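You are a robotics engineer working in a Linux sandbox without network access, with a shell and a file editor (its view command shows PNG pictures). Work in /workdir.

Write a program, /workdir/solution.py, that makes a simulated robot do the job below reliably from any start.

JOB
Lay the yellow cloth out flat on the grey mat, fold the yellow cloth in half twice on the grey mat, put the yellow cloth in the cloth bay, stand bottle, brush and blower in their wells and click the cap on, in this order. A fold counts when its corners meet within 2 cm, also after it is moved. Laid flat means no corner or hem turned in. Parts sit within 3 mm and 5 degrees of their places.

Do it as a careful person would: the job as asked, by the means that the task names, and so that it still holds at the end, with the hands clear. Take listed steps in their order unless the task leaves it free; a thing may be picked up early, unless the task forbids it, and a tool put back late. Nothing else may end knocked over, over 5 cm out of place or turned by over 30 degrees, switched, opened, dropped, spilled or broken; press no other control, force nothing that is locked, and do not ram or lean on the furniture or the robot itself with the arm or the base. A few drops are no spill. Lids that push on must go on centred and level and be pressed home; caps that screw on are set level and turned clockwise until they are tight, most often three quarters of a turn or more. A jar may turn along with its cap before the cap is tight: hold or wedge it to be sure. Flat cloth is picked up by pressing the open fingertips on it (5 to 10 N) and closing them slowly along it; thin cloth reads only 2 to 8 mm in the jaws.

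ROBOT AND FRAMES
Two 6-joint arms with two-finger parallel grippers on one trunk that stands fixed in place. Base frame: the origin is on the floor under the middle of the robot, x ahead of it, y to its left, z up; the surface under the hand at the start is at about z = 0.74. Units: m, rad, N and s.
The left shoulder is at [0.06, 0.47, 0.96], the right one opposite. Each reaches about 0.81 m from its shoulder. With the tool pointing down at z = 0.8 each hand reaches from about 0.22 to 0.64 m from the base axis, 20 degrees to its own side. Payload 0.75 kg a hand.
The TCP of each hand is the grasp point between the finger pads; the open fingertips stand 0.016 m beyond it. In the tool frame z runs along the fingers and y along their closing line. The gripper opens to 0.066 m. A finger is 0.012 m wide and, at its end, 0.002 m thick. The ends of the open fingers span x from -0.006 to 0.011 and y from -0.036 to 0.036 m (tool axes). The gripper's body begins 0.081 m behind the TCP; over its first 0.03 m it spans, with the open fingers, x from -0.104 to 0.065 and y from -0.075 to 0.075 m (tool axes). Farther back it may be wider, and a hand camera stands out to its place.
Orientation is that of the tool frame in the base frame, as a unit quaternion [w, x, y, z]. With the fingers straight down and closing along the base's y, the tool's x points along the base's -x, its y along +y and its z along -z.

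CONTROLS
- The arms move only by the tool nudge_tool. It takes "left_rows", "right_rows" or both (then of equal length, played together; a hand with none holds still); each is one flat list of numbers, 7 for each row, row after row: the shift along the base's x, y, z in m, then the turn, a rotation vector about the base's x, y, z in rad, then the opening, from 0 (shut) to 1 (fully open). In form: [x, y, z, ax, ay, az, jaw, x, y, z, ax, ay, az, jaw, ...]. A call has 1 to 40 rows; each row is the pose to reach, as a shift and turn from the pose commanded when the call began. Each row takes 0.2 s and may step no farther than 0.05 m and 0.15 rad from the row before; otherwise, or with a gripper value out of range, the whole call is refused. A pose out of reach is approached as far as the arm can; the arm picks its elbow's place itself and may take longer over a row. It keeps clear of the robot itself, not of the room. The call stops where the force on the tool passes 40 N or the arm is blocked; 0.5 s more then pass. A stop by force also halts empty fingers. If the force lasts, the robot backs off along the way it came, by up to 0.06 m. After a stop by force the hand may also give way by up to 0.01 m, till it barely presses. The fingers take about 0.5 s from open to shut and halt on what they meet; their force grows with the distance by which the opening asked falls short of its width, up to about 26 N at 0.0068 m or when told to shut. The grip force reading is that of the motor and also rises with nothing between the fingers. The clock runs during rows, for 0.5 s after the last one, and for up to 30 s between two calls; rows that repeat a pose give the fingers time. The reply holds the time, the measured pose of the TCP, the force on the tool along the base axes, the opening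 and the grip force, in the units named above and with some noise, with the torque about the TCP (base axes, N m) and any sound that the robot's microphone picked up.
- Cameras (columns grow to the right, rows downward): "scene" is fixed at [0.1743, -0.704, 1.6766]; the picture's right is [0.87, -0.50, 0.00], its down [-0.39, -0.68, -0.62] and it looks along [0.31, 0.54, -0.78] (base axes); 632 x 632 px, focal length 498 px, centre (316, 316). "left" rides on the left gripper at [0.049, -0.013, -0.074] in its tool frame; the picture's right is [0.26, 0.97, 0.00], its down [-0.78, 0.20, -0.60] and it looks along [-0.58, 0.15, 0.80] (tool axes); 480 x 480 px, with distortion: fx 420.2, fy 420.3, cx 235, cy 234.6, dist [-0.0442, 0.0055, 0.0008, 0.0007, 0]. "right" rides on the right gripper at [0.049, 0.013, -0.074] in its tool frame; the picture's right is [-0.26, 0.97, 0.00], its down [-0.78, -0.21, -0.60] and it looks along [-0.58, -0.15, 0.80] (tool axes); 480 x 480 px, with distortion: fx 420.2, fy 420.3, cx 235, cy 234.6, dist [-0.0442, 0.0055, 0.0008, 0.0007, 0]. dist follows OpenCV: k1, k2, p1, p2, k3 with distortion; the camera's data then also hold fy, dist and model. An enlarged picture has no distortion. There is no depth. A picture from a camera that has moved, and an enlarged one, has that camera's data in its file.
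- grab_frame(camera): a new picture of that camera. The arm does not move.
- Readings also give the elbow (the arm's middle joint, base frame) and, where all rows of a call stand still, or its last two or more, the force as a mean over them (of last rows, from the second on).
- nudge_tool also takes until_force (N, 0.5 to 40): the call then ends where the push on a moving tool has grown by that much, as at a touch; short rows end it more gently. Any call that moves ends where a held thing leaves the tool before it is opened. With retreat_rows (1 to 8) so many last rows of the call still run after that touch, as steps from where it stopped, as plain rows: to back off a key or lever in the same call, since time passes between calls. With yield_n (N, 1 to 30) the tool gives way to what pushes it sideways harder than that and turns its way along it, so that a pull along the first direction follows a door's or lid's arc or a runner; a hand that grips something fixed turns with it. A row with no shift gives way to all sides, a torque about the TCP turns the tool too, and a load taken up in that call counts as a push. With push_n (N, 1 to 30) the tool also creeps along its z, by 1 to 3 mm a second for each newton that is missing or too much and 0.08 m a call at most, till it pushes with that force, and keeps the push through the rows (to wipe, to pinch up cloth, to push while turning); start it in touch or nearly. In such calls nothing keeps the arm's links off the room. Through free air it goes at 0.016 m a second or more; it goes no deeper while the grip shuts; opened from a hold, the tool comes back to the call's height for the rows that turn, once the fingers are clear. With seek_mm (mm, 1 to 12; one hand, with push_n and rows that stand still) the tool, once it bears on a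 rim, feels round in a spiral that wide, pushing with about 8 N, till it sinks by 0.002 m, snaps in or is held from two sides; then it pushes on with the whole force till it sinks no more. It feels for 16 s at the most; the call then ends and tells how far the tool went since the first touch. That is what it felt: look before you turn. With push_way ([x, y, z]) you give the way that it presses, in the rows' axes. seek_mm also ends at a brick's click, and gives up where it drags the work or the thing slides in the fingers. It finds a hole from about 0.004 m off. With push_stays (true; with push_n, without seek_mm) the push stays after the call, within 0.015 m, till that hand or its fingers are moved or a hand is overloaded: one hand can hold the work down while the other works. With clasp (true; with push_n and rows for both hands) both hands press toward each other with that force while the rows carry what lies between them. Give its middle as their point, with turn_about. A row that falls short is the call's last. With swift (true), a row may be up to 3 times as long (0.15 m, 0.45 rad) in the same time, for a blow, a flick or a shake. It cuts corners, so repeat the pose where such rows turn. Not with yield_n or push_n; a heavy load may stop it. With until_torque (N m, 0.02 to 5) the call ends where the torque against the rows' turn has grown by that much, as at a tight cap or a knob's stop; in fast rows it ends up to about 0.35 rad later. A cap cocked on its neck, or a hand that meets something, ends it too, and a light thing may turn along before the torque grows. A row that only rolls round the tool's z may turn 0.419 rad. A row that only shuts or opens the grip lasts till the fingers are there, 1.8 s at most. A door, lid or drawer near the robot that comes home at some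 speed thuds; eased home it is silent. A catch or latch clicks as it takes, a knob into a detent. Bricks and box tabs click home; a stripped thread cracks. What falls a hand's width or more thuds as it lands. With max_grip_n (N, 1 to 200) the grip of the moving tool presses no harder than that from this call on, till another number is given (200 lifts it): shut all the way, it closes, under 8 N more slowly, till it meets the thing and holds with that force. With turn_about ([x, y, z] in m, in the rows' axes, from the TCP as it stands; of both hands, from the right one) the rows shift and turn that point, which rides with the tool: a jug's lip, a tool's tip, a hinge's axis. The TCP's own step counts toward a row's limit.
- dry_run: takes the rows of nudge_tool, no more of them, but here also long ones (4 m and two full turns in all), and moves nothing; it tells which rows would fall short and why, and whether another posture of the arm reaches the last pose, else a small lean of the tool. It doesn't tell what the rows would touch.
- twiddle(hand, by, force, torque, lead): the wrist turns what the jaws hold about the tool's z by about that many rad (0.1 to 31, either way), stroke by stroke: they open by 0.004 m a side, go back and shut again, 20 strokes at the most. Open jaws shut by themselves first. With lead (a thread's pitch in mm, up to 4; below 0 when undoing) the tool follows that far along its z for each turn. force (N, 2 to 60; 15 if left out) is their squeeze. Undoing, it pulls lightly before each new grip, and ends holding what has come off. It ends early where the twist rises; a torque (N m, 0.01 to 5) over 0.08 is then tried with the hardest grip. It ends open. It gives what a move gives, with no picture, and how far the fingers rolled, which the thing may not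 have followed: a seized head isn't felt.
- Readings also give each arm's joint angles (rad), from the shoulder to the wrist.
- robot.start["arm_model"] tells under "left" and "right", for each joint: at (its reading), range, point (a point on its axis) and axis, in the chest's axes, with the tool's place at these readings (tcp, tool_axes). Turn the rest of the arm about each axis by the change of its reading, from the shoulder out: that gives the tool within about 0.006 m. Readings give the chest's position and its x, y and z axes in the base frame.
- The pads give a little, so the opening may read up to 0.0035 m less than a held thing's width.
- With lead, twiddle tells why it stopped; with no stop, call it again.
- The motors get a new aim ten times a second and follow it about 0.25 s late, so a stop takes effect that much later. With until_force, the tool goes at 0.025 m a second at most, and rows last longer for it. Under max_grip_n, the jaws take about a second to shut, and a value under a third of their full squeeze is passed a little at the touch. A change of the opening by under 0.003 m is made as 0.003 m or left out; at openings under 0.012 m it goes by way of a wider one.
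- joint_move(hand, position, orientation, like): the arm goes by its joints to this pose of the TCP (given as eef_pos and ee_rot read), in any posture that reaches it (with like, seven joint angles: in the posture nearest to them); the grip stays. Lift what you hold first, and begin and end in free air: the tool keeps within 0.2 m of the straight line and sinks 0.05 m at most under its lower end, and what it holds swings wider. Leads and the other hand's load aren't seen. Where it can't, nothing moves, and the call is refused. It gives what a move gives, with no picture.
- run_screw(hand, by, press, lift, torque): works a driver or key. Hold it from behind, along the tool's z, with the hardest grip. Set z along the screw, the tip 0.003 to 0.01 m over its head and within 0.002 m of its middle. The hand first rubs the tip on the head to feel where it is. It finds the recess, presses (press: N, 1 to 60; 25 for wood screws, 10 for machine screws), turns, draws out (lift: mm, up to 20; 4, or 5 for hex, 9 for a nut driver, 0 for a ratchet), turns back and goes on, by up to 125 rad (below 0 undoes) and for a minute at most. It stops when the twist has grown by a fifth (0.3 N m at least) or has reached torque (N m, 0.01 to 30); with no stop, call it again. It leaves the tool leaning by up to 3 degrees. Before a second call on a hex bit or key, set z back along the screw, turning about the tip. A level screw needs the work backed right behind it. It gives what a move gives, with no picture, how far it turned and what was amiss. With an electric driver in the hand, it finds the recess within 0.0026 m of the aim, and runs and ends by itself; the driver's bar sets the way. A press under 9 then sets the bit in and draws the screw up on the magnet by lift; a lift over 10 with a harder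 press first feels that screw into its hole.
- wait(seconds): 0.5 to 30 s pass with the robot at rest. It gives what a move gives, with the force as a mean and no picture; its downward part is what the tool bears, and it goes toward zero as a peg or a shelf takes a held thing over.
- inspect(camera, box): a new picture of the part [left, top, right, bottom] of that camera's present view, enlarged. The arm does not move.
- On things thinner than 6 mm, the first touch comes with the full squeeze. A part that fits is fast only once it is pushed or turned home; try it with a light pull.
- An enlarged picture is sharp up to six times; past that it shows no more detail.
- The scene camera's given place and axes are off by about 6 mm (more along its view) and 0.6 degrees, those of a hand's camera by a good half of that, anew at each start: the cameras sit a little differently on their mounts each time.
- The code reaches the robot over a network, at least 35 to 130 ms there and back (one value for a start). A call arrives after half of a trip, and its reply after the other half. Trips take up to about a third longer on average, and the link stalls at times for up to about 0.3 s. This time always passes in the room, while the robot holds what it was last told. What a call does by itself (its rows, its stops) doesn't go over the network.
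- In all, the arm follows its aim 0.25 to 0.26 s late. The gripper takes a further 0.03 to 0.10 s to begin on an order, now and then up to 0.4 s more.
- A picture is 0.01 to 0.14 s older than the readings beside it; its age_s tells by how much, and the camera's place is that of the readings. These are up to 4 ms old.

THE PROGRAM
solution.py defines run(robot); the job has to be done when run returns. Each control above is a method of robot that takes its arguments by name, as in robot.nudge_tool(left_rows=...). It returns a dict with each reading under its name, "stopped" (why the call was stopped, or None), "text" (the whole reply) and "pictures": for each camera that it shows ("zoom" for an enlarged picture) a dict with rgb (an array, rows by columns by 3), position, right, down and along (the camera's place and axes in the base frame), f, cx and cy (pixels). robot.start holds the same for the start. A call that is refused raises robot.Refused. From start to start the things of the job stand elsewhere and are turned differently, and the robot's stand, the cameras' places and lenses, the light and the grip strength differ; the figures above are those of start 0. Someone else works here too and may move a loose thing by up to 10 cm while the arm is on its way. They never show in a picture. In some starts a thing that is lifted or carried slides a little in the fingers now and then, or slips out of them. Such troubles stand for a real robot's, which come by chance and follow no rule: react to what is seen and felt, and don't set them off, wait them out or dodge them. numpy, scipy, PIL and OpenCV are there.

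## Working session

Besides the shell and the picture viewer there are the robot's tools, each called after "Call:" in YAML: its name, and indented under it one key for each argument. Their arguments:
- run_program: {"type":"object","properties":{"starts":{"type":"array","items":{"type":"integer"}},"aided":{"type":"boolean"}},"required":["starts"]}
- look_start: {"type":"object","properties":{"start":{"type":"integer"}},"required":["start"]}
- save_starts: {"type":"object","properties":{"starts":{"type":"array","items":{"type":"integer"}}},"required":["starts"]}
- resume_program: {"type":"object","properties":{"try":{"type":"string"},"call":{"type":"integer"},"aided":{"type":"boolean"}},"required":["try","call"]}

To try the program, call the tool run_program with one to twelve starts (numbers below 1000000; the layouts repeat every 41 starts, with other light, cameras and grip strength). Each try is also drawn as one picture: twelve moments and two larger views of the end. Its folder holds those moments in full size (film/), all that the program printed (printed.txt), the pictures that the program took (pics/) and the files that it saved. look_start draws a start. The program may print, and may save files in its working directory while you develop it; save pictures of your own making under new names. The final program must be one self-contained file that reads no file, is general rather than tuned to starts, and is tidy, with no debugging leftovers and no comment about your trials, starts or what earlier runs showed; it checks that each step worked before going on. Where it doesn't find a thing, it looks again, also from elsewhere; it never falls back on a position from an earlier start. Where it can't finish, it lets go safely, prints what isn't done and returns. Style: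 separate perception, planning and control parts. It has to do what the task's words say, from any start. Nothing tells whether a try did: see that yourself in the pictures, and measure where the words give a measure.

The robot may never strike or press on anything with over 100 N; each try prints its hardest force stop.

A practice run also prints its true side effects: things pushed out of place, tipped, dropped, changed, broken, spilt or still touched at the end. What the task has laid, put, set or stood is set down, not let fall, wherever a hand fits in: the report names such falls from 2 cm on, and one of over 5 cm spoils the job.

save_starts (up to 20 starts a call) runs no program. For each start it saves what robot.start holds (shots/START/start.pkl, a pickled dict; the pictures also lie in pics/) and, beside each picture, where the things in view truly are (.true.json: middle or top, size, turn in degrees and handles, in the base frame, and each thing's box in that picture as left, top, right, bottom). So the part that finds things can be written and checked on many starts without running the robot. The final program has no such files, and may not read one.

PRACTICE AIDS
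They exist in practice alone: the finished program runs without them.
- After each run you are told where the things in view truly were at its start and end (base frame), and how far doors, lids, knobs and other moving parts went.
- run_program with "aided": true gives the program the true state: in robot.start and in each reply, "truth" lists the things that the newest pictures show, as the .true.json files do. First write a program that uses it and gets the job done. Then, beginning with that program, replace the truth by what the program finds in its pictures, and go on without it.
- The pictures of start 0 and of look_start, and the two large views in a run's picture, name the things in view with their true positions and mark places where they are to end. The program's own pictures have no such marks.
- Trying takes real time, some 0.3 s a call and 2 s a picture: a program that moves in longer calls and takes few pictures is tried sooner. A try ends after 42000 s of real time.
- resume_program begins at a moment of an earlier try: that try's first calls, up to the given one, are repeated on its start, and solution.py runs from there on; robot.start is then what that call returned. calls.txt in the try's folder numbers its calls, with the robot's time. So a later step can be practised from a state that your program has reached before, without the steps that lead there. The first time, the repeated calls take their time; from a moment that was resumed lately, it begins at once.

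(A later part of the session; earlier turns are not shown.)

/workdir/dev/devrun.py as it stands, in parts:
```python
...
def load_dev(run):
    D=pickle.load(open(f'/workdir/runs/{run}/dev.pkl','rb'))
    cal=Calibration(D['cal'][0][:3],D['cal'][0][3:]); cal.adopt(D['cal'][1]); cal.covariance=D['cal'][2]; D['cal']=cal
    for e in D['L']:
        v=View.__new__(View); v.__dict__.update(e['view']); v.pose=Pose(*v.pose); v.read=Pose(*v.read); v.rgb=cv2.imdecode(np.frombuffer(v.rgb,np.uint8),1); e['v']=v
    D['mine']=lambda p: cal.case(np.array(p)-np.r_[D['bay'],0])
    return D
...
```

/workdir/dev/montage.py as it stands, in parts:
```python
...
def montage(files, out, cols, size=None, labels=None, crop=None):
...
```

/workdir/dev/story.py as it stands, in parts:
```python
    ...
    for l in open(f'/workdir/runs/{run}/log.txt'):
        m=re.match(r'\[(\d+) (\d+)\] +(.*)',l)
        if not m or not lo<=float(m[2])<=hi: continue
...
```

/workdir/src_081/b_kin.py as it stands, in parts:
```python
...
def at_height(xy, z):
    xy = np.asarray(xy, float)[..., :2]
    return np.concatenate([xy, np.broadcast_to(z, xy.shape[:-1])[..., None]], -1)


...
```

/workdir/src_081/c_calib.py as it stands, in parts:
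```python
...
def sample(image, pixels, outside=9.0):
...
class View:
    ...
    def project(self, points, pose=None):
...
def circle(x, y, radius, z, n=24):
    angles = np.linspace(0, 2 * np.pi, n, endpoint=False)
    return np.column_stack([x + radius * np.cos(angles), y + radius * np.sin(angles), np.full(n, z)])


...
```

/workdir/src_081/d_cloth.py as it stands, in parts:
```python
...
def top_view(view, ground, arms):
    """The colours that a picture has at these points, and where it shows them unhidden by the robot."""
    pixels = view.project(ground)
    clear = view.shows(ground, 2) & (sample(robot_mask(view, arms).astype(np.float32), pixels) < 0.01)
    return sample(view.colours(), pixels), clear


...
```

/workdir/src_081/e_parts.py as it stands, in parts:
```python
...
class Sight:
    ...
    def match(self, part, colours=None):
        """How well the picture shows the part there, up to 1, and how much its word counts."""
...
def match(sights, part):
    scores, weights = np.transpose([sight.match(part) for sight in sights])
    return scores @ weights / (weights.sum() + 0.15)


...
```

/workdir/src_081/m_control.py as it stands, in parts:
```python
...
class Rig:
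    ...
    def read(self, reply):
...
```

```bash
cd /workdir/dev; python story.py 081_352:370:1100 081_357:440:1100 081_362:380:1100 081_333:450:1100 | cut -c1-215 | sed 's/!!FAILED st it does.*//; s/=> shake_out.*//'
```

```text
== 081_352:370:1100
 372: A0.26 BAY max 23 [65,76,762] outline [-90,-84] [74,86] excess 16 236 pinch r2@17/2.5
 406: A0.39 pinch r2@20/2.5 l0@20/2.1 str 371 => lay OPP 
 449: A0.45 !!STOP stopped in row 3 (left hand): the held thing left the t pinch l0@48/3.5 r1@27/7.4 str 238 => lay turned
 499: A0.34 !!STOP stopped in row 3 (right hand): the held thing left the  pinch r2@16/2.3
 531: A0.42 pinch r2@18/2.3 l0@22/2.5 str 364 => lay OPP
 577: A0.28 pinch r2@31/4.8
 609: A0.35 pinch r2@31/2.3 l0@16/3.7 str 358 => lay OPP
 656: A0.30 pinch l0@11/3.2 r1@24/3.2 str 259 => lay turned
 712: A0.34 pinch r2@16/6.7
 743: A0.34 pinch r2@19/2.1 l0@31/8.3 str 367 => lay OPP
 791: A0.42 pinch l0@19/2.5 r1@17/3.2 str 282 => lay turned
 840: A0.35 pinch r2@16/2.5
 874: A0.42 pinch r2@17/2.5 l0@16/2.5 str 364 => lay OPP
 920: A0.25 !!STOP stopped in row 3 (left hand): the held thing left the t pinch l0@21/2.8 r1@24/2.8 str 288 => lay turned
 983: A0.79 sk-9.3 z[3,1,18,16] sup0.47 q0.2 [76,6,27,50] {0:76,32:27,48:50,58:56} T[102,8,43,85] pinch l3@8/4.1 r2@19/3.0 !!STOP stopped in row 21 (right hand): the held thing left the !!FAILED spread the cloth sli
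 1028: AFailed('the
 1028: AFailed('the !!FAILED spread the cloth is not to be seen ['advance_cloth', 
 1044: AFailed('the
 1044: AFailed('the !!FAILED spread the cloth is not to be seen ['advance_cloth', 
 1062: AFailed('the
 1062: AFailed('the !!FAILED spread the cloth is not to be seen ['advance_cloth', 
 1079: AFailed('the
 1079: AFailed('the !!FAILED spread the cloth is not to be seen ['advance_cloth', 
 1096: AFailed('the
 1096: AFailed('the !!FAILED spread the cloth is not to be seen ['advance_cloth', 
== 081_357:440:1100
 466: A0.25 BAY max 15 [61,80,758] outline [-94,-88] [75,81] excess 6 284 pinch r2@31/3.0
 499: A0.40 pinch r2@30/2.7 l0@10/3.0 str 372 => lay OPP 
 548: A0.42 pinch l1@40/3.8 r2@8/1.6 str 254 => lay turned
 598: A0.65 sup0.47 q0.3 [26,5,80,108] {0:26,32:80,48:108} T[39,3,150,142] pinch l0@57/3.2 r3@14/3.0 str 211 => lay
 641: A0.67 sup0.44 q0.2 [4,74,72,41] {16:74,32:72,48:41,20:72,36:65} T[2,77,141,61] pinch l1@23/2.7 r2@20/3.0 str 245 => lay turned
 681: A0.65 sup0.40 q1.0 [12,45,71,95] {0:12,16:45,32:71,48:95,25:62} T[10,103,141,167] => swing -83
 702: A0.67 sup0.38 q2.7 [61,58,90,11] {0:61,16:58,32:90,48:11,9:56} T[108,125,172,5] pinch l3@22/4.3 r2@19/4.3 str 230 => lay
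 752: A0.79 sk-12.9 z[8,3,17,1] sup0.44 q-3.7 [69,17,20,61] {0:69,16:17,32:20,48:61} T[115,15,23,59] => draw [52, 20]
 771: A0.94 sk-0.3 z[11,1,17,14] sup0.62 q-2.0 [9,16,13,28] {0:9,16:16,32:13,48:28} T[5,12,20,25] => sweep right [325, -283] 0.0 => sweep right [328, -10] 0.0
 807: A0.95 sk0.0 z[4,2,18,1] sup0.72 q-0.5 [8,13,10,23] {16:13,32:10,48:23} T[5,7,18,22] E[] [r95,l120 s67,r20,] => draw [-37, -4]
 831: A0.95 sk0.2 z[1,1,18,2] sup0.70 q-1.2 [4,16,10,23] {16:16,32:10,48:23} T[9,12,20,21] => sweep right [556, -287] 0.0
 857: A0.96 sk-0.2 z[1,1,18,8] sup0.75 q0.3 [6,13,16,17] {16:13,32:16,48:17} T[3,7,19,14] E[] [,l82 r83 s84,r20,l104 s91] pinch l3@20/3.2 r2@27/3.0 => lay turned
 895: A0.84 sk-1.8 z[12,19,3,2] sup0.52 q0.2 [14,37,61,16] {0:14,16:37,32:61,48:16,11:9} T[10,91,109,12] pinch l0@28/3.0 r1@25/2.4 => lay
 940: A0.81 sk-0.0 z[9,2,1,7] sup0.64 q-0.8 [44,10,6,50] {0:44,16:10,48:50,52:65} T[40,10,6,46] => draw [69, 7]
 967: A0.98 sk-0.7 z[5,1,1,8] sup0.82 q-1.5 [4,9,4,13] {16:9,48:13} T[2,7,4,10] => sweep right [318, -7] 0.0
 996: A0.98 sk-0.4 z[5,1,1,3] sup0.84 q-1.8 [4,9,4,15] {16:9,48:15} T[2,8,4,14] E[] [,l109 s63,l-,r98 s-] => draw [-39, -9]
 1016: A0.99 sk-0.4 z[5,1,1,3] sup0.93 q-0.5 [3,8,5,8] {} T[1,5,6,5] E[] [l93 r93,l108 r86 s63,r109,l103 s100] => draw [39, 5]
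 1041: A1.00 sk-0.2 z[5,1,1,3] sup0.86 q-0.5 [3,5,5,9] {48:9} T[1,6,5,7] E[] [r89,l110 s69,r114,r96 s103] => draw [-28, -5]
 1062: A0.99 sk-0.5 z[1,1,1,3] sup0.93 q-0.5 [2,7,6,7] {} T[2,4,6,4] E[32] [,l113 s69,s130,r101 s-] pinch l0@21/2.7 r1@18/2.7 => lay turned
 1095: A0.88 sk-0.1 z[9,37,16,9] sup0.70 q1.2 [7,25,45,8] {16:25,32:45,27:42} T[7,71,96,3]
== 081_362:380:1100
 381: A0.26 BAY max 30 [62,71,757] outline [-88,-91] [75,86] excess 25 228 pinch r0@9/2.7
 414: A0.38 !!STOP stopped in row 1 (left hand): the held thing left the t pinch r2@7/2.7 l1@106/2.7 str 322 => lay OPP 
 465: A0.27 pinch l0@45/3.4 r3@96/3.0 str 275 => lay turned
 512: A0.19 pinch l1@74/3.0 r2@15/9.5 str 316 => lay OPP
 568: A0.17 !!STOP stopped in row 2 (right hand): the force on the tool pa pinch r2@13/2.3
 599: A0.32 pinch r2@14/2.3 l1@103/3.0 str 309 => lay OPP
 656: A0.23 !!STOP stopped in row 1 (right hand): the held thing left the  pinch l0@18/1.5 r2@17/9.5 str 283 => lay turned
 702: A0.31 pinch l0@64/4.2 r2@27/4.2 str 263 => lay
 748: A0.38 pinch r1@66/0.0 pinch r1@60/3.8
 796: A0.17 !!FAILED spread no second corner is in reach ['lay_anew', 'sha
 810: A0.16 pinch r0@22/3.0
 844: A0.40 pinch r0@23/2.7 l2@28/3.0 str 359 => lay OPP
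 895: A0.49 pinch l2@20/6.1 r1@6/3.4 str 261 => lay turned
 949: A0.83 sk-2.3 z[32,8,10,11] sup0.55 q-1.3 [63,7,7,52] {0:63,48:52} T[72,9,8,88] pinch l3@19/3.0 r0@19/2.7 => lay
 992: A0.96 sk-2.7 z[17,6,6,3] sup0.77 q0.0 [21,3,8,3] {0:21,27:13} T[14,4,13,1] => draw [-73, -34]
 1014: A0.97 sk-2.5 z[14,6,3,5] sup0.89 q-1.2 [17,3,4,4] {0:17} T[11,4,3,1] E[] [l34 r99 s125,l58 s89,r120 s99,l76 r92] => draw [70, -3]
 1039: A0.98 sk-2.4 z[14,5,2,5] sup0.90 q-1.5 [16,1,3,5] {0:16} T[10,1,0,2] => sweep right [326, -199] 0.0
 1062: A0.98 sk-1.9 z[1,5,2,5] sup0.90 q-1.5 [12,1,2,6] {0:12} T[8,1,0,2] E[] [l87 r87 s86,l72 s104,r122 s113,l77] => draw [-60, -3]
 1085: A0.98 sk-1.6 z[6,6,2,6] sup0.95 q-1.5 [7,0,3,5] {} T[4,3,3,2] E[] [l67 r86 s95,l70 s103,r120 s112,l79 r89] => unskew -2.6
== 081_333:450:1100
 458: A0.27 BAY max 33 [80,67,759] outline [-78,-92] [84,86] excess 27 283 pinch r2@9/3.1
 492: A0.28 pinch r2@9/2.6 l1@105/3.9 str 323 => lay OPP 
 549: A0.32 pinch l0@81/3.1 r3@111/3.1 str 280 => lay turned
 598: A0.20 !!STOP stopped in row 1 (left hand): the held thing left the t pinch l1@91/2.3 r3@7/2.6 str 308 => lay OPP
 645: A0.15 !!STOP stopped in row 3 (right hand): the held thing left the  pinch r3@11/3.1
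 680: A0.22 !!FAILED spread the corner is no longer there ['lay_anew', 'sp
 696: A0.18 pinch r1@118/9.6
 726: A0.24 pinch r0@72/2.6 l2@7/8.8 str 267 => lay turned
 780: A0.37 pinch r1@20/8.6
 810: A0.39 pinch r1@19/9.1 l3@14/3.9 str 355 => lay OPP
 864: A0.52 !!STOP stopped in row 2 (right hand): the held thing left the  pinch l0@5/2.1 r1@7/1.8 str 293 => lay turned
 918: A0.97 sk-4.7 z[6,13,1,10] sup0.84 q0.0 [6,3,21,7] {32:21} T[3,13,47,4] => sweep left [561, 97] 0.3
 938: A0.98 sk-4.4 z[5,14,1,10] sup0.89 q0.5 [7,2,21,6] {32:21} T[3,12,46,2] pinch l1@4/2.9 r2@21/3.6 => lay
 985: A0.96 sk3.3 z[17,1,1,1] sup0.66 q-1.5 [14,27,3,23] {0:14,16:27,48:23,53:12} T[14,50,32,29] => draw [32, 11]
 1007: A0.96 sk3.4 z[15,1,1,1] sup0.70 q-2.5 [9,27,8,26] {16:27,48:26} T[8,50,29,27] => sweep left [331, 53] 0.0
 1028: A0.97 sk3.3 z[15,1,1,1] sup0.79 q-1.5 [8,26,15,21] {16:26,32:15,48:21} T[6,48,33,23] E[] [l82 r151 s114,,r105 s120,] pinch l1@25/3.4 r2@20/4.2 !!STOP stopped in row 14 (left hand): the held thing left the  =>
 1067: A0.39 pinch r0@24/2.1
 1096: A0.40
```

```bash
cd /workdir/dev; python story.py 081_335:440:1100 081_349:385:1100 081_350:480:1100 081_358:640:1100 081_340:0:740 | cut -c1-200 | sed 's/!!FAILED st it does.*//; s/=> shake_out.*//'
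```

```text
== 081_335:440:1100
 447: A0.25 BAY max 30 [52,83,761] outline [-94,-90] [79,87] excess 6 277 pinch r2@29/2.5
 481: A0.33 pinch r2@27/2.5 l0@8/7.7 str 356 => lay OPP 
 537: A0.60 pinch l3@36/0.9 r2@42/3.7 pinch l3@30/2.2 r2@42/3.7 str 262 => lay turned
 602: A0.67 sup0.34 q6.8 [99,34,10,74] {0:99,16:34,32:10,48:74,58:81} T[110,33,9,84] pinch l0@21/2.5 r1@5/3.4 => lay
 643: A0.95 sk8.2 z[4,1,17,17] sup0.72 q-1.2 [2,20,0,33] {16:20,48:33} T[1,24,3,54] => draw [56, 17]
 665: A0.97 sk8.0 z[4,1,9,17] sup0.87 q1.0 [5,7,3,32] {48:32} T[3,5,1,53] => sweep left [376, 107] 0.0
 688: A0.99 sk1.9 z[5,1,10,13] sup0.91 q0.5 [5,7,3,11] {48:11} T[1,5,1,7] E[48] [r87,l127 s117,r51 s89,l146 s-] => draw [-60, -5]
 709: A0.99 sk2.8 z[2,1,9,22] sup0.92 q1.0 [3,6,3,16] {48:16} T[2,4,1,13] E[] [r100,l134 s119,r53 s85,l135 r103] => draw [69, -5]
 735: A0.99 sk2.8 z[2,1,8,22] sup0.92 q1.0 [3,4,3,18] {48:18} T[0,1,0,14] E[48] [r92,l132 s118,r62 s94,l130] pinch l3@27/3.4 r2@25/2.8 => lay turned
 779: A0.91 sk-0.1 z[12,40,26,1] sup0.73 q-1.2 [8,16,14,4] {16:16,32:14,20:28} T[5,55,39,3] pinch l0@19/3.1 r1@23/3.7 => lay
 815: A0.90 sk-4.7 z[1,3,1,1] sup0.64 q-2.5 [31,3,4,31] {0:31,48:31} T[30,3,5,30] => draw [94, 10]
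 841: A0.97 sk-1.5 z[9,3,1,1] sup0.78 q-1.5 [9,2,3,11] {0:9,48:11} T[6,3,4,10] => sweep right [382, -164] 0.0 => sweep left [370, 109] 0.0
 883: A0.98 sk-1.5 z[6,3,1,1] sup0.82 q-1.5 [8,1,3,12] {48:12} T[5,2,3,11] E[] [r98,l108 s104,r132 s99,l58] => draw [-58, -4]
 906: A0.99 sk-1.6 z[6,3,1,5] sup0.93 q-0.7 [5,1,6,2] {} T[3,1,5,1] E[] [,l109 s102,r142 s98,] => unskew -2.8
 928: A1.00 sk0.1 z[6,3,1,4] sup0.91 q1.5 [5,3,6,2] {} T[2,4,5,1] E[] [,l106 s105,r143 s98,] pinch l0@142/2.2 r1@122/1.2
 982: A0.52 F1 far/near [-12,30,2] [-14,-2,-1] sheet [321,172,323,144] 5 excess 19 609 pinch l0@19/3.1 r0@111/1.9
 1056: A0.28 F2 max 45 near-far [-11,25,9] sheet [159,193,160,160] 14 excess 40 654 pinch r1@35/2.8
 1086: A0.31 pinch r0@42/2.8 l2@14/3.1
== 081_349:385:1100
 390: A0.25 BAY max 12 [83,56,761] outline [-81,-98] [91,72] excess 6 242 pinch r2@27/2.5
 426: A0.33 pinch r2@29/2.5 l0@25/2.5 str 367 => lay OPP 
 478: A0.46 !!STOP stopped in row 3 (right hand): the held thing left the  pinch l0@59/3.4 r3@2/1.6 str 261 => lay turned
 527: A0.61 pinch l1@50/3.4 r2@5/2.5 str 219 => lay
 575: A0.79 sk-7.3 z[12,6,27,2] sup0.50 q1.0 [10,64,85,4] {0:10,16:64,32:85} T[6,94,129,3] pinch l0@22/3.2 r3@26/2.7 => lay turned
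 608: A0.85 sk1.2 z[4,3,25,13] sup0.57 q1.0 [10,44,40,16] {0:10,16:44,32:40,48:16,26:45,39:10} T[9,82,94,15] => sweep left [396, 71] 0.0
 629: A0.84 sk1.2 z[4,3,25,12] sup0.57 q1.8 [10,51,45,15] {0:10,16:51,32:45,48:15,26:46,39:9} T[9,82,96,13] pinch l1@28/2.1 r2@22/3.3 => lay
 669: A0.86 sk0.6 z[2,1,7,11] sup0.64 q-2.2 [31,9,1,53] {0:31,16:9,48:53} T[22,6,3,55] => draw [68, -4]
 689: A0.97 sk1.1 z[3,2,6,10] sup0.88 q0.0 [7,6,1,11] {48:11} T[3,1,4,9] => sweep left [328, 37] 0.0
 708: A0.98 sk0.9 z[3,2,6,9] sup0.89 q0.0 [7,6,1,11] {48:11} T[2,1,3,8] E[48] [l65 r67 s60,l111 r89 s89,r67 s70,l153] => draw [-32, -6]
 729: A0.99 sk1.2 z[3,2,6,9] sup0.95 q0.0 [3,6,0,9] {48:9} T[4,3,3,4] E[48] [l83 r74 s74,l109 s87,r67 s75,l156] pinch l0@4/2.2 r3@9/2.9 => lay turned
 769: A0.94 sk-1.7 z[22,7,1,7] sup0.74 q-0.2 [19,1,6,22] {0:19,48:22} T[14,1,4,4] !!STOP stopped in row 2 (right hand): the held thing left the  pinch l1@15/1.9 r2@11/2.9 => lay
 810: A0.93 sk-2.4 z[21,8,1,5] sup0.62 q1.0 [16,16,21,6] {0:16,16:16,32:21,20:18} T[13,9,21,0] => draw [-49, -40]
 831: A0.98 sk-2.0 z[21,8,1,8] sup0.85 q0.2 [13,2,11,8] {0:13,32:11} T[10,2,10,2] => sweep left [555, 38] 0.5
 850: A0.98 sk-1.6 z[21,8,1,5] sup0.85 q0.5 [16,1,9,6] {0:16} T[13,2,7,0] E[] [l87 r141 s115,l43 s65,r117 s121,l72] => draw [48, -1]
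 870: A0.98 sk-1.7 z[21,6,1,5] sup0.90 q-0.0 [13,1,6,8] {0:13} T[12,2,4,4] => sweep right [333, -240] 0.0
 892: A0.99 sk-0.8 z[5,6,1,5] sup0.92 q0.2 [8,1,7,6] {} T[6,1,4,1] E[32] [l91 r88 s94,l62 r72 s90,r128 s130,l67] pinch l0@22/3.4 r3@23/3.3 => lay turned
 926: A0.87 sk2.0 z[1,11,10,5] sup0.75 q0.0 [2,43,41,5] {16:43,32:41} T[1,80,74,3] pinch l1@20/2.9 r2@22/3.3 => lay
 964: A0.94 sk1.8 z[1,4,7,15] sup0.66 q2.2 [18,3,2,17] {0:18,48:17,59:17} T[12,6,6,11] => draw [36, 0]
 983: A0.98 sk1.0 z[1,4,6,12] sup0.92 q0.2 [4,4,1,10] {48:10} T[4,6,5,5] => sweep left [328, 33] 0.0
 1006: A0.98 sk0.9 z[1,4,6,6] sup0.92 q0.5 [5,3,1,8] {} T[5,6,5,4] => unskew 2.6
 1025: A0.99 sk0.3 z[1,5,6,7] sup0.94 q-0.5 [2,2,1,6] {} T[2,4,2,4] pinch l1@141/2.5 r2@142/2.2
 1089: A0.51 F1 far/near [-3,2,5] [-5,3,12] sheet [315,159,321,150] 7 excess 9 677
== 081_350:480:1100
 490: A0.25 BAY max 15 [67,69,763] outline [-87,-91] [74,73] excess 7 292 pinch r3@26/4.1
 519: A0.26 pinch r2@28/3.2 l1@16/0.0 pinch r2@29/3.2 l1@20/2.7 str 232 => lay turned 
 574: A0.38 pinch l0@30/3.8 r3@17/4.3 str 322 => lay OPP
 636: A0.36 pinch l1@17/5.1 r2@70/0.0 !!STOP stopped in row 1 (right hand): the force on the tool pa pinch l1@18/3.8 r2@80/0.0 !!FAILED spread a pinch came up empty ['lay_anew', 'spread_onc
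 678: A0.37 pinch l1@19/3.8 r2@21/3.2 str 247 => lay turned
 729: A0.56 pinch l0@22/2.7 r3@11/2.4 str 267 => lay
 769: A0.86 sk6.7 z[3,1,11,15] sup0.44 q1.0 [14,39,24,23] {0:14,16:39,32:24,48:23} T[12,60,25,19] => draw [-39, -11]
 793: A0.93 sk5.5 z[8,1,10,17] sup0.63 q4.3 [10,17,23,15] {0:10,16:17,32:23,48:15,28:20} T[6,26,24,11] => sweep right [554, -269] 0.0 => sweep left [560, 4] 0.6
 826: A0.94 sk5.8 z[7,1,6,17] sup0.67 q3.0 [10,22,17,16] {0:10,16:22,32:17,48:16,28:19} T[6,29,18,13] E[] [r82,,,s61] => draw [24, -5]
 850: A0.96 sk5.1 z[7,1,5,16] sup0.74 q-0.2 [8,17,1,27] {16:17,48:27} T[5,24,2,26] => sweep right [296, -24] 0.0
 874: A0.96 sk4.4 z[7,1,5,15] sup0.74 q-2.0 [5,18,1,28] {16:18,48:28,52:14} T[2,27,2,25] E[] [r88,l124 s122,,] pinch l1@20/7.6 r2@23/4.1 => lay turned
 906: A0.88 sk-5.9 z[9,39,5,1] sup0.65 q-3.5 [14,16,37,8] {0:14,16:16,32:37,11:9,21:37} T[19,58,80,7] => sweep right [358, -268] 0.0
 927: A0.89 sk-4.1 z[10,38,4,1] sup0.69 q-2.5 [11,18,38,7] {0:11,16:18,32:38,24:35} T[10,57,81,5] pinch l0@19/3.5 r3@23/7.3 => lay
 972: A0.90 sk-1.9 z[17,3,5,1] sup0.67 q-1.0 [28,6,4,25] {0:28,48:25,44:10,56:27} T[24,6,6,18] => draw [51, 11]
 997: A0.97 sk-1.3 z[16,4,3,1] sup0.71 q-0.5 [14,2,3,13] {0:14,48:13} T[14,2,3,8] => sweep right [317, -282] 0.0 => sweep right [306, -9] 0.0
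 1036: A0.97 sk-0.8 z[5,4,4,1] sup0.78 q-1.5 [9,4,3,14] {0:9,48:14,53:11} T[6,4,3,11] E[] [r108,l82 s79,r98,r119 s98] => draw [-28, -7]
 1060: A0.98 sk-1.0 z[6,3,4,3] sup0.85 q-0.0 [7,5,10,3] {32:10} T[4,4,11,4] E[] [r110,l79 s81,r94,] => draw [31, 2]
 1083: A0.98 sk-0.5 z[6,4,7,3] sup0.82 q0.0 [8,1,3,7] {} T[6,2,5,4] E[] [r107,l82 s79,r87,r99 s90]
== 081_358:640:1100
 648: A0.24 BAY max 12 [44,55,760] outline [-99,-107] [67,56] excess 13 392 pinch r1@24/4.0
 682: A0.32 pinch r1@23/3.3 l3@118/3.0 str 314 => lay OPP 
 744: A0.31 pinch l3@24/2.3 r1@11/3.6 str 271 => lay turned
 788: A0.30 pinch l0@44/3.3 r1@18/7.6 str 286 => lay
 838: A0.40 pinch l0@19/2.3 r1@20/5.3 str 355 => lay OPP
 885: A0.37 pinch l3@36/3.0 r2@21/2.6 str 284 => lay turned
 933: A0.71 sk5.5 z[1,1,9,2] sup0.52 q4.7 [95,21,5,86] {0:95,16:21,48:86} T[134,23,4,107] pinch l0@16/3.0 r1@7/0.7 pinch l0@17/3.0 r1@17/4.0 => lay
 994: A0.93 sk3.0 z[12,1,8,1] sup0.59 q-3.3 [8,34,2,16] {16:34,48:16,12:21,20:15} T[4,44,3,14] => draw [-61, 4]
 1016: A0.97 sk2.3 z[9,1,8,1] sup0.81 q0.2 [7,21,1,6] {16:21} T[2,23,7,2] => sweep right [551, -246] 0.0
 1036: A0.97 sk1.9 z[10,2,8,1] sup0.84 q0.2 [7,15,2,5] {16:15} T[3,20,6,2] E[] [l50 r93 s125,l123 s109,r77 s102,l94 r108 s121] => draw [47, 4]
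 1057: A0.97 sk2.6 z[10,5,6,1] sup0.84 q0.5 [8,15,1,10] {16:15,48:10} T[5,16,3,8] => sweep left [325, 32] 0.0
 1081: A0.98 sk2.6 z[10,5,6,1] sup0.85 q0.5 [8,15,1,10] {16:15,48:10} T[5,16,3,8] E[0] [l59 r94 s138,l109 r102 s117,r80 s82,l98 s111] pinch l3@15/1.7 r2@20/3.3
== 081_340:0:740
 41: A0.25 pinch l0@32/2.5
 76: A0.35 pinch r0@27/1.7
 95: A0.45 pinch r0@28/1.7 l3@22/2.7 str 264 => lay turned
 135: A0.87 sk-1.0 z[1,21,15,1] sup0.66 q-1.5 [14,48,29,4] {0:14,16:48,32:29,12:9,21:42} T[19,95,66,3] => sweep right [384, -215] 0.0
 159: A0.87 sk-1.1 z[1,21,15,1] sup0.66 q-2.0 [14,47,40,4] {0:14,16:47,32:40,12:11,21:41} T[20,94,66,3] pinch l2@24/2.9 r1@10/3.4 => lay
 196: A0.96 sk-4.1 z[1,2,1,7] sup0.74 q-1.2 [22,5,4,12] {0:22,48:12} T[31,6,5,6] => draw [39, 4]
 216: A1.00 sk-2.4 z[1,4,2,5] sup0.91 q-0.0 [12,4,2,3] {0:12} T[20,5,3,0] => sweep right [337, -238] 0.0
 238: A1.00 sk-2.6 z[1,4,2,5] sup0.91 q-0.0 [12,4,3,1] {0:12} T[20,6,4,2] E[0] [l132 r132,l103 r104 s108,r105,l82 s-] => draw [-34, -2]
 262: A1.00 sk-2.9 z[1,4,2,2] sup0.89 q-1.0 [9,5,1,2] {0:9} T[18,7,3,2] E[0] [l135 r133,l103 s111,r107 s-,l92 s92] pinch l3@9/3.0 r0@22/2.5 => lay turned
 310: A0.89 sk6.3 z[35,13,1,2] sup0.69 q0.3 [39,6,2,46] {0:39,48:46} T[49,20,4,77] pinch l2@14/3.0 r1@15/0.0 pinch l2@14/3.0 r1@21/3.4 => lay
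 366: A0.94 sk5.4 z[3,13,2,21] sup0.72 q-0.7 [4,16,6,19] {16:16,48:19,20:24} T[5,32,7,22] => draw [-58, 1]
 390: A0.98 sk4.7 z[2,11,2,21] sup0.88 q0.3 [5,5,3,20] {48:20} T[2,17,3,21] E[16,48] [l90 r79,l111 s145,r137 s124,l129 s152] => draw [42, -1]
 412: A0.99 sk4.8 z[2,11,2,21] sup0.85 q0.7 [5,5,1,19] {48:19} T[3,13,1,21] => sweep left [329, 32] 0.0
 441: A1.00 sk3.3 z[2,11,2,10] sup0.88 q1.0 [6,6,2,10] {48:10} T[2,14,1,7] E[16,32,48] [l93 r79,l109 r150 s146,r138,l140 s-] pinch l3@25/3.4 r0@19/3.4 => lay turned
 476: A0.89 sk0.2 z[1,12,17,7] sup0.69 q-1.2 [12,49,29,3] {0:12,16:49,32:29,26:38} T[19,104,76,1] pinch l2@26/2.5 r1@5/3.0 => lay
 513: A0.94 sk-4.5 z[1,7,1,9] sup0.68 q-0.7 [26,1,7,17] {0:26,48:17} T[38,2,7,10] => draw [42, 6]
 533: A1.00 sk-2.2 z[1,6,1,8] sup0.90 q0.7 [12,1,4,4] {0:12} T[20,3,5,2] => sweep right [334, -241] 0.0
 561: A0.99 sk-2.4 z[1,6,1,8] sup0.90 q0.7 [15,1,5,4] {0:15} T[22,4,5,2] E[0] [l139 r132,l64 r80 s86,r102,l82 s-] => draw [-39, 0]
 583: A1.00 sk-2.6 z[1,5,1,5] sup0.89 q0.0 [10,2,4,3] {0:10} T[17,4,4,5] E[0] [l131 r129,l66 s90,r100,l95 s78] pinch l3@11/2.1 r0@23/2.3 => lay turned
 625: A0.89 sk7.7 z[34,11,1,2] sup0.69 q-0.5 [32,5,2,47] {0:32,48:47,52:42} T[22,18,4,77] pinch l2@13/2.5 r1@16/2.1 => lay
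 662: A0.93 sk3.7 z[3,7,2,22] sup0.66 q-0.7 [4,21,11,18] {16:21,32:11,48:18,20:25} T[3,27,10,17] => draw [-48, -19]
 684: A0.99 sk2.9 z[1,9,2,23] sup0.89 q-0.3 [3,3,2,20] {48:20} T[2,9,3,18] E[32,48] [l98 r87,l76 s108,r126 s-,l130 s142] => draw [46, -2]
 706: A1.00 sk3.3 z[1,9,4,22] sup0.87 q0.5 [4,2,1,19] {48:19} T[2,5,1,17] => sweep left [329, 34] 0.0
 730: A1.00 sk1.8 z[1,9,4,9] sup0.91 q0.5 [3,3,1,9] {} T[1,6,1,5] E[] [l97 r81,l81 r95 s114,r120,l111 s-]
```

```bash
cd /workdir/dev; awk '/^\[[0-9]+ (98[0-9]|99[0-9]|10[0-3][0-9])\]/' ../runs/081_start352/log.txt | cut -c1-330 | head -24; awk '/^\[[0-9]+ (6[6-9][0-9]|70[0-9]|71[0-2])\]/' ../runs/081_start329/log.txt | cut -c1-330; awk '/^\[[0-9]+ (10[3-6][0-9])\]/' ../runs/081_start333/log.txt | cut -c1-330; grep -l "slipped out" ../runs/07[5-9]_*/log.txt ../runs/08*/log.txt
```

```text
[535 983] outline area 0.79 open 0.79 sides [216, 289, 201, 277] skew -9.3 z [3, 1, 18, 16] at [425, -41]
[535 983]    square support 0.47 skew 0.2 corners [76, 6, 27, 50] faults {0: 76, 32: 27, 48: 50, 58: 56}
[535 983]    true corners [(3, 102), (1, 8), (18, 43), (16, 85)]
[538 988] pinch {'l': ([524, 80, 740], (0.41), (0.4), (0.6969696969696969)), 'r': ([519, -190, 740], (-0.93), (0.0), (0.6969696969696969))}
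[544 1002] pinched {'l': (3, 8, [525, 71, 745], 0.0041), 'r': (2, 19, [518, -183, 742], 0.003)} ([[336, 116, 752], [332, -161, 743], [527, -197, 750], [527, 71, 753]], 0.72)
[545 1007] STOP stopped in row 21 (right hand): the held thing left the tool; the commanded pose is now the measured one
[545 1007] carry raised Failed('the cloth slipped out')
[545 1007] spread_once raised Failed('the cloth slipped out')
[545 1007] FAILED spread the cloth slipped out ['lay_anew', 'spread_once', 'lay', 'carry']
[560 1028] outline raised Failed('the cloth is not to be seen')
[560 1028] outline raised Failed('the cloth is not to be seen')
[560 1028] spread raised Failed('the cloth is not to be seen')
[560 1028] FAILED spread the cloth is not to be seen ['advance_cloth', 'spread', 'outline']
[365 662] released ([[300, -218, 757], [480, -18, 756], [274, 190, 755], [469, -18, 775]], 0.43)
[365 662] ACT spread_once OPP
[371 668] outline area 0.42 ([[300, -218, 757], [480, -18, 756], [274, 190, 755], [469, -18, 775]], 0.43) [((1.0), 0, 0), ((0.63), 1, 5), ((1.0), 2, 8)]
[375 675] pinch {'l': ([282, 173, 740], (-1.28), (0.0), (0.4398787032758195)), 'r': ([483, -23, 740], (-0.01), (0.3), (0.6969696969696969))}
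[381 693] pinched {'l': (2, 15, [285, 175, 741], 0.0019), 'r': (1, 11, [487, -20, 743], 0.0022)} ([[300, -218, 757], [477, -20, 747], [279, 188, 746], [467, -22, 764]], 0.42)
[382 696] carried {'l': (2, 16, [446, 115, 839], 0.0019), 'r': (3, 28, [446, -155, 828], 0.001)} ([[243, -215, 755], [475, -42, 758], [455, 126, 844], [431, -145, 849]], 0.39)
[383 698] STOP stopped in row 9 (right hand): the held thing left the tool; the commanded pose is now the measured one
[383 698] stretch raised Failed('the cloth slipped out')
[383 698] spread_once raised Failed('the cloth slipped out')
[383 698] FAILED spread the cloth slipped out ['lay_anew', 'spread_once', 'stretch']
[387 705] carried {'l': (2, 16, [416, 102, 763], 0.0019)} ([[248, -206, 759], [486, -33, 744], [425, 114, 768], [475, -70, 755]], 0.48)
[389 708] released ([[248, -206, 759], [487, -33, 744], [412, 171, 742], [509, -91, 765]], 0.53)
[392 712] outline area 0.52 ([[248, -206, 759], [487, -33, 744], [412, 171, 742], [509, -91, 765]], 0.53) [((1.0), 0, 17), ((0.92), 3, 18), ((0.86), 2, 10), ((0.34), 2, 59)]
[574 1033] pinch {'l': ([337, 51, 740], (-0.67), (0.0), (0.6969696969696969)), 'r': ([321, -216, 740], (0.58), (0.0), (0.6969696969696969))}
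[580 1046] pinched {'l': (1, 25, [339, 48, 742], 0.0034), 'r': (2, 20, [324, -209, 741], 0.0042)} ([[592, 67, 741], [315, 54, 744], [319, -215, 760], [578, -214, 741]], 0.87)
[581 1050] STOP stopped in row 14 (left hand): the held thing left the tool; the commanded pose is now the measured one
[582 1052] carried {'l': (2, 261, [262, 52, 1071], 0.0008), 'r': (2, 20, [263, -201, 1065], 0.0034)} ([[270, -259, 741], [247, -200, 805], [257, -209, 1083], [296, -163, 836]], 0.13)
[583 1053] hang {'l': (2, 261, [261, 52, 1071], 0.0008), 'r': (2, 20, [262, -201, 1065], 0.0034)} ([[270, -259, 741], [272, -204, 804], [257, -209, 1083], [299, -164, 835]], 0.12)
[585 1057] carried {'l': (2, 266, [606, 54, 760], 0.0008), 'r': (2, 20, [601, -204, 759], 0.0034)} ([[275, -239, 741], [361, -204, 752], [595, -212, 776], [397, -165, 745]], 0.38)
[587 1061] released ([[275, -239, 741], [360, -203, 752], [632, -205, 753], [396, -165, 745]], 0.41)
[587 1061] ACT spread_once turned
[592 1067] outline area 0.39 ([[275, -239, 741], [360, -203, 752], [632, -205, 753], [396, -165, 745]], 0.41) [((1.0), 0, 4), ((1.0), 2, 8)]
../runs/078_start217/log.txt
../runs/079_start214/log.txt
../runs/079_start246/log.txt
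../runs/079_start269/log.txt
../runs/079_start284/log.txt
../runs/081_start329/log.txt
../runs/081_start352/log.txt
```

```bash
cd /workdir/dev; python - <<'EOF'
import pickle
for run,lo,hi in (('081_start352',543,547),('081_start333',580,583)):
  calls=pickle.load(open(f'/workdir/runs/{run}/calls.pkl','rb'))
  for c in calls:
    if lo<=c.get('n',0)<=hi and 'clock' in c['r']:
        r=c['r']; print(c['n'],r['clock'],r['stopped'] and r['stopped'][:60],{h:(r[h+'_eef_pos'],r[h+'_opening'],r[h+'_wrist_force'],r[h+'_grasp_force']) for h in ('left','right')},len(c['k'].get('left_rows',[]))//7,r.get('heard'))
EOF
for r in 078_start217 079_start214 079_start246 079_start269 079_start284; do grep -B4 "FAILED.*slipped out" ../runs/$r/log.txt | grep "pinched\|STOP\|FAILED" | cut -c1-170; done; ls ../runs/081_start352/film | head -20
```

```text
543 994.0 None {'left': ([0.5222, 0.0793, 0.7585], 0.046, [-6.0, 6.2, 9.4], 0.2), 'right': ([0.5211, -0.1922, 0.7568], 0.0458, [0.6, 1.3, 8.4], 0.4)} 3 None
544 1001.5 None {'left': ([0.5205, 0.0717, 0.7588], 0.0041, [0.5, -3.7, 9.0], 6.4), 'right': ([0.519, -0.1868, 0.7567], 0.003, [-7.3, -0.8, 7.9], 5.5)} 6 None
545 1007.0 stopped in row 21 (right hand): the held thing left the tool {'left': ([0.2629, 0.1001, 1.065], 0.0, [-2.7, 4.0, -2.9], 26.0), 'right': ([0.2764, -0.1886, 1.0723], 0.0, [0.5, -1.2, -1.0], 25.7)} 21 None
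546 1008.3 None {'left': ([0.2629, 0.1001, 1.065], 0.0329, [-0.3, -1.4, 0.5], 0.0), 'right': ([0.2764, -0.1886, 1.0723], 0.0329, [-0.1, -1.3, -0.6], 0.0)} 1 None
547 1010.1 None {'left': ([0.2641, 0.1003, 1.1285], 0.0329, [-7.2, 12.0, -9.2], 0.0), 'right': ([0.2755, -0.1885, 1.1323], 0.0329, [-6.2, -10.5, -9.2], 0.0)} 6 None
580 1046.0 None {'left': ([0.3435, 0.0433, 0.7615], 0.0034, [-1.7, 1.4, 10.0], 6.0), 'right': ([0.3287, -0.2064, 0.7586], 0.0042, [-2.9, 1.6, 8.8], 6.5)} 6 None
581 1050.1 stopped in row 14 (left hand): the held thing left the tool; {'left': ([0.3148, 0.0506, 1.0651], 0.0008, [1.6, -2.2, 1.8], 0.0), 'right': ([0.3016, -0.2117, 1.0682], 0.0034, [0.8, 1.7, 0.7], 5.5)} 16 None
582 1051.5 None {'left': ([0.2626, 0.0501, 1.0903], 0.0008, [10.2, -17.0, 8.9], 0.0), 'right': ([0.2652, -0.1972, 1.0818], 0.0034, [7.0, 7.9, 3.7], 5.5)} 4 None
583 1052.9 None {'left': ([0.2622, 0.0501, 1.0905], 0.0008, [8.2, -15.7, 6.5], 0.0), 'right': ([0.2648, -0.1973, 1.0817], 0.0034, [7.4, 8.1, 2.9], 5.7)} 0 None
[114 210] STOP stopped in row 2 (left hand): the held thing left the tool; the commanded pose is now the measured one
[115 217] pinched {'l': (2, 21, [292, 18, 741], 0.0024), 'r': (3, 4, [572, -17, 744], 0.001)} ([[534, -322, 750], [286, -240, 742], [275, 29, 747], [573, -18, 747]], 0.8)
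[116 223] FAILED spread the cloth slipped out ['tidy', 'spread_once', 'lay', 'carry']
[191 358] pinched {'l': (0, 19, [400, 198, 742], 0.0024), 'r': (3, 6, [595, -3, 745], 0.001)} ([[399, 217, 743], [559, 53, 741], [442, -215, 755], [591, -5, 741]], 0.48)
[194 366] FAILED spread the cloth slipped out ['spread_once', 'stretch']
[133 270] STOP stopped in row 16 (right hand): the held thing left the tool; the commanded pose is now the measured one
[133 270] FAILED spread the cloth slipped out ['lay_anew', 'spread_once', 'lay', 'carry']
[343 526] pinched {'r': (1, 22, [329, -23, 744], 0.0081)} ([[598, -30, 741], [313, -8, 740], [303, -30, 741], [601, -41, 742]], 0.4)
[344 528] STOP stopped in row 4 (right hand): the held thing left the tool; the commanded pose is now the measured one
[344 528] FAILED f1 the cloth slipped out ['shake_out', 'drag', 'lay', 'carry']
00_0s.png
01_45s.png
02_85s.png
03_133s.png
04_197s.png
05_273s.png
06_341s.png
07_482s.png
08_664s.png
09_826s.png
10_969s.png
11_1102s.png
```

```bash
cd /workdir/dev; cat > t_retry.py <<'EOF'
from devrun import *
import re
T=[];N=[]
def draw(D,e,held=None):
    V=[l['v'] for l in D['L'] if e['n']-2<=l['n']<=e['n'] and l['v'].focal[0]<1000 and l['v'].camera!='scene']
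    c=e['centre']; cell=.0018; a,b=np.meshgrid(np.arange(.19,-.19,-cell),np.arange(.28,-.28,-cell),indexing='ij')
    G=at_height(c+a[...,None]*AHEAD+b[...,None]*LEFTWARD,TABLE+.004); img=np.zeros(a.shape+(3,),np.uint8)
    for v in V:
        col,clear=top_view(v,G,D['cal'].arm); px=sample(v.rgb.astype(np.float32),v.project(G)); img[clear]=px[clear]
    f=lambda p:(int((.28-(p-c)[1])/cell),int((.19-(p-c)[0])/cell))
    for p in e['points'][::2]: img[np.clip(f(p)[1],0,img.shape[0]-1),np.clip(f(p)[0],0,img.shape[1]-1)]=255
    for k,p in enumerate(e['C']): cv2.circle(img,f(p),4,[(255,0,0),(0,255,0),(0,128,255),(255,0,255)][k],1)
    return img
kind=sys.argv[1]
for f in sorted(glob.glob('/workdir/runs/081_start*/dev.pkl')):
    run=f.split('/')[-2]; D=load_dev(run); E=[e for e in D['events'] if e['kind']=='outline']
    lines=open(f.replace('dev.pkl','log.txt')).read().split('\n'); want=False
    for l in lines:
        m=re.match(r'\[(\d+) (\d+)\] +(.*)',l)
        if not m: continue
        if kind=='hang' and m[3].startswith('hang') and "'l':" not in m[3]: want=True
        if kind=='opp' and m[3].startswith('ACT spread_once OPP'): want=True
        if want and m[3].startswith('outline area'):
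            e=[e for e in E if e['n']==int(m[1])]; want=False
            if e: T.append(draw(D,e[0])); N.append(run[-3:]+' '+m[2])
print(len(T),E[0].keys()); montage(T,'/tmp/%s.png'%kind,6,312,N)
EOF
python t_retry.py hang; python t_retry.py opp
```

```text
26 dict_keys(['kind', 'stage', 'n', 'points', 'known', 'centre', 'area', 'C', 'open', 'tips'])
24 dict_keys(['kind', 'stage', 'n', 'points', 'known', 'centre', 'area', 'C', 'open', 'tips'])
```

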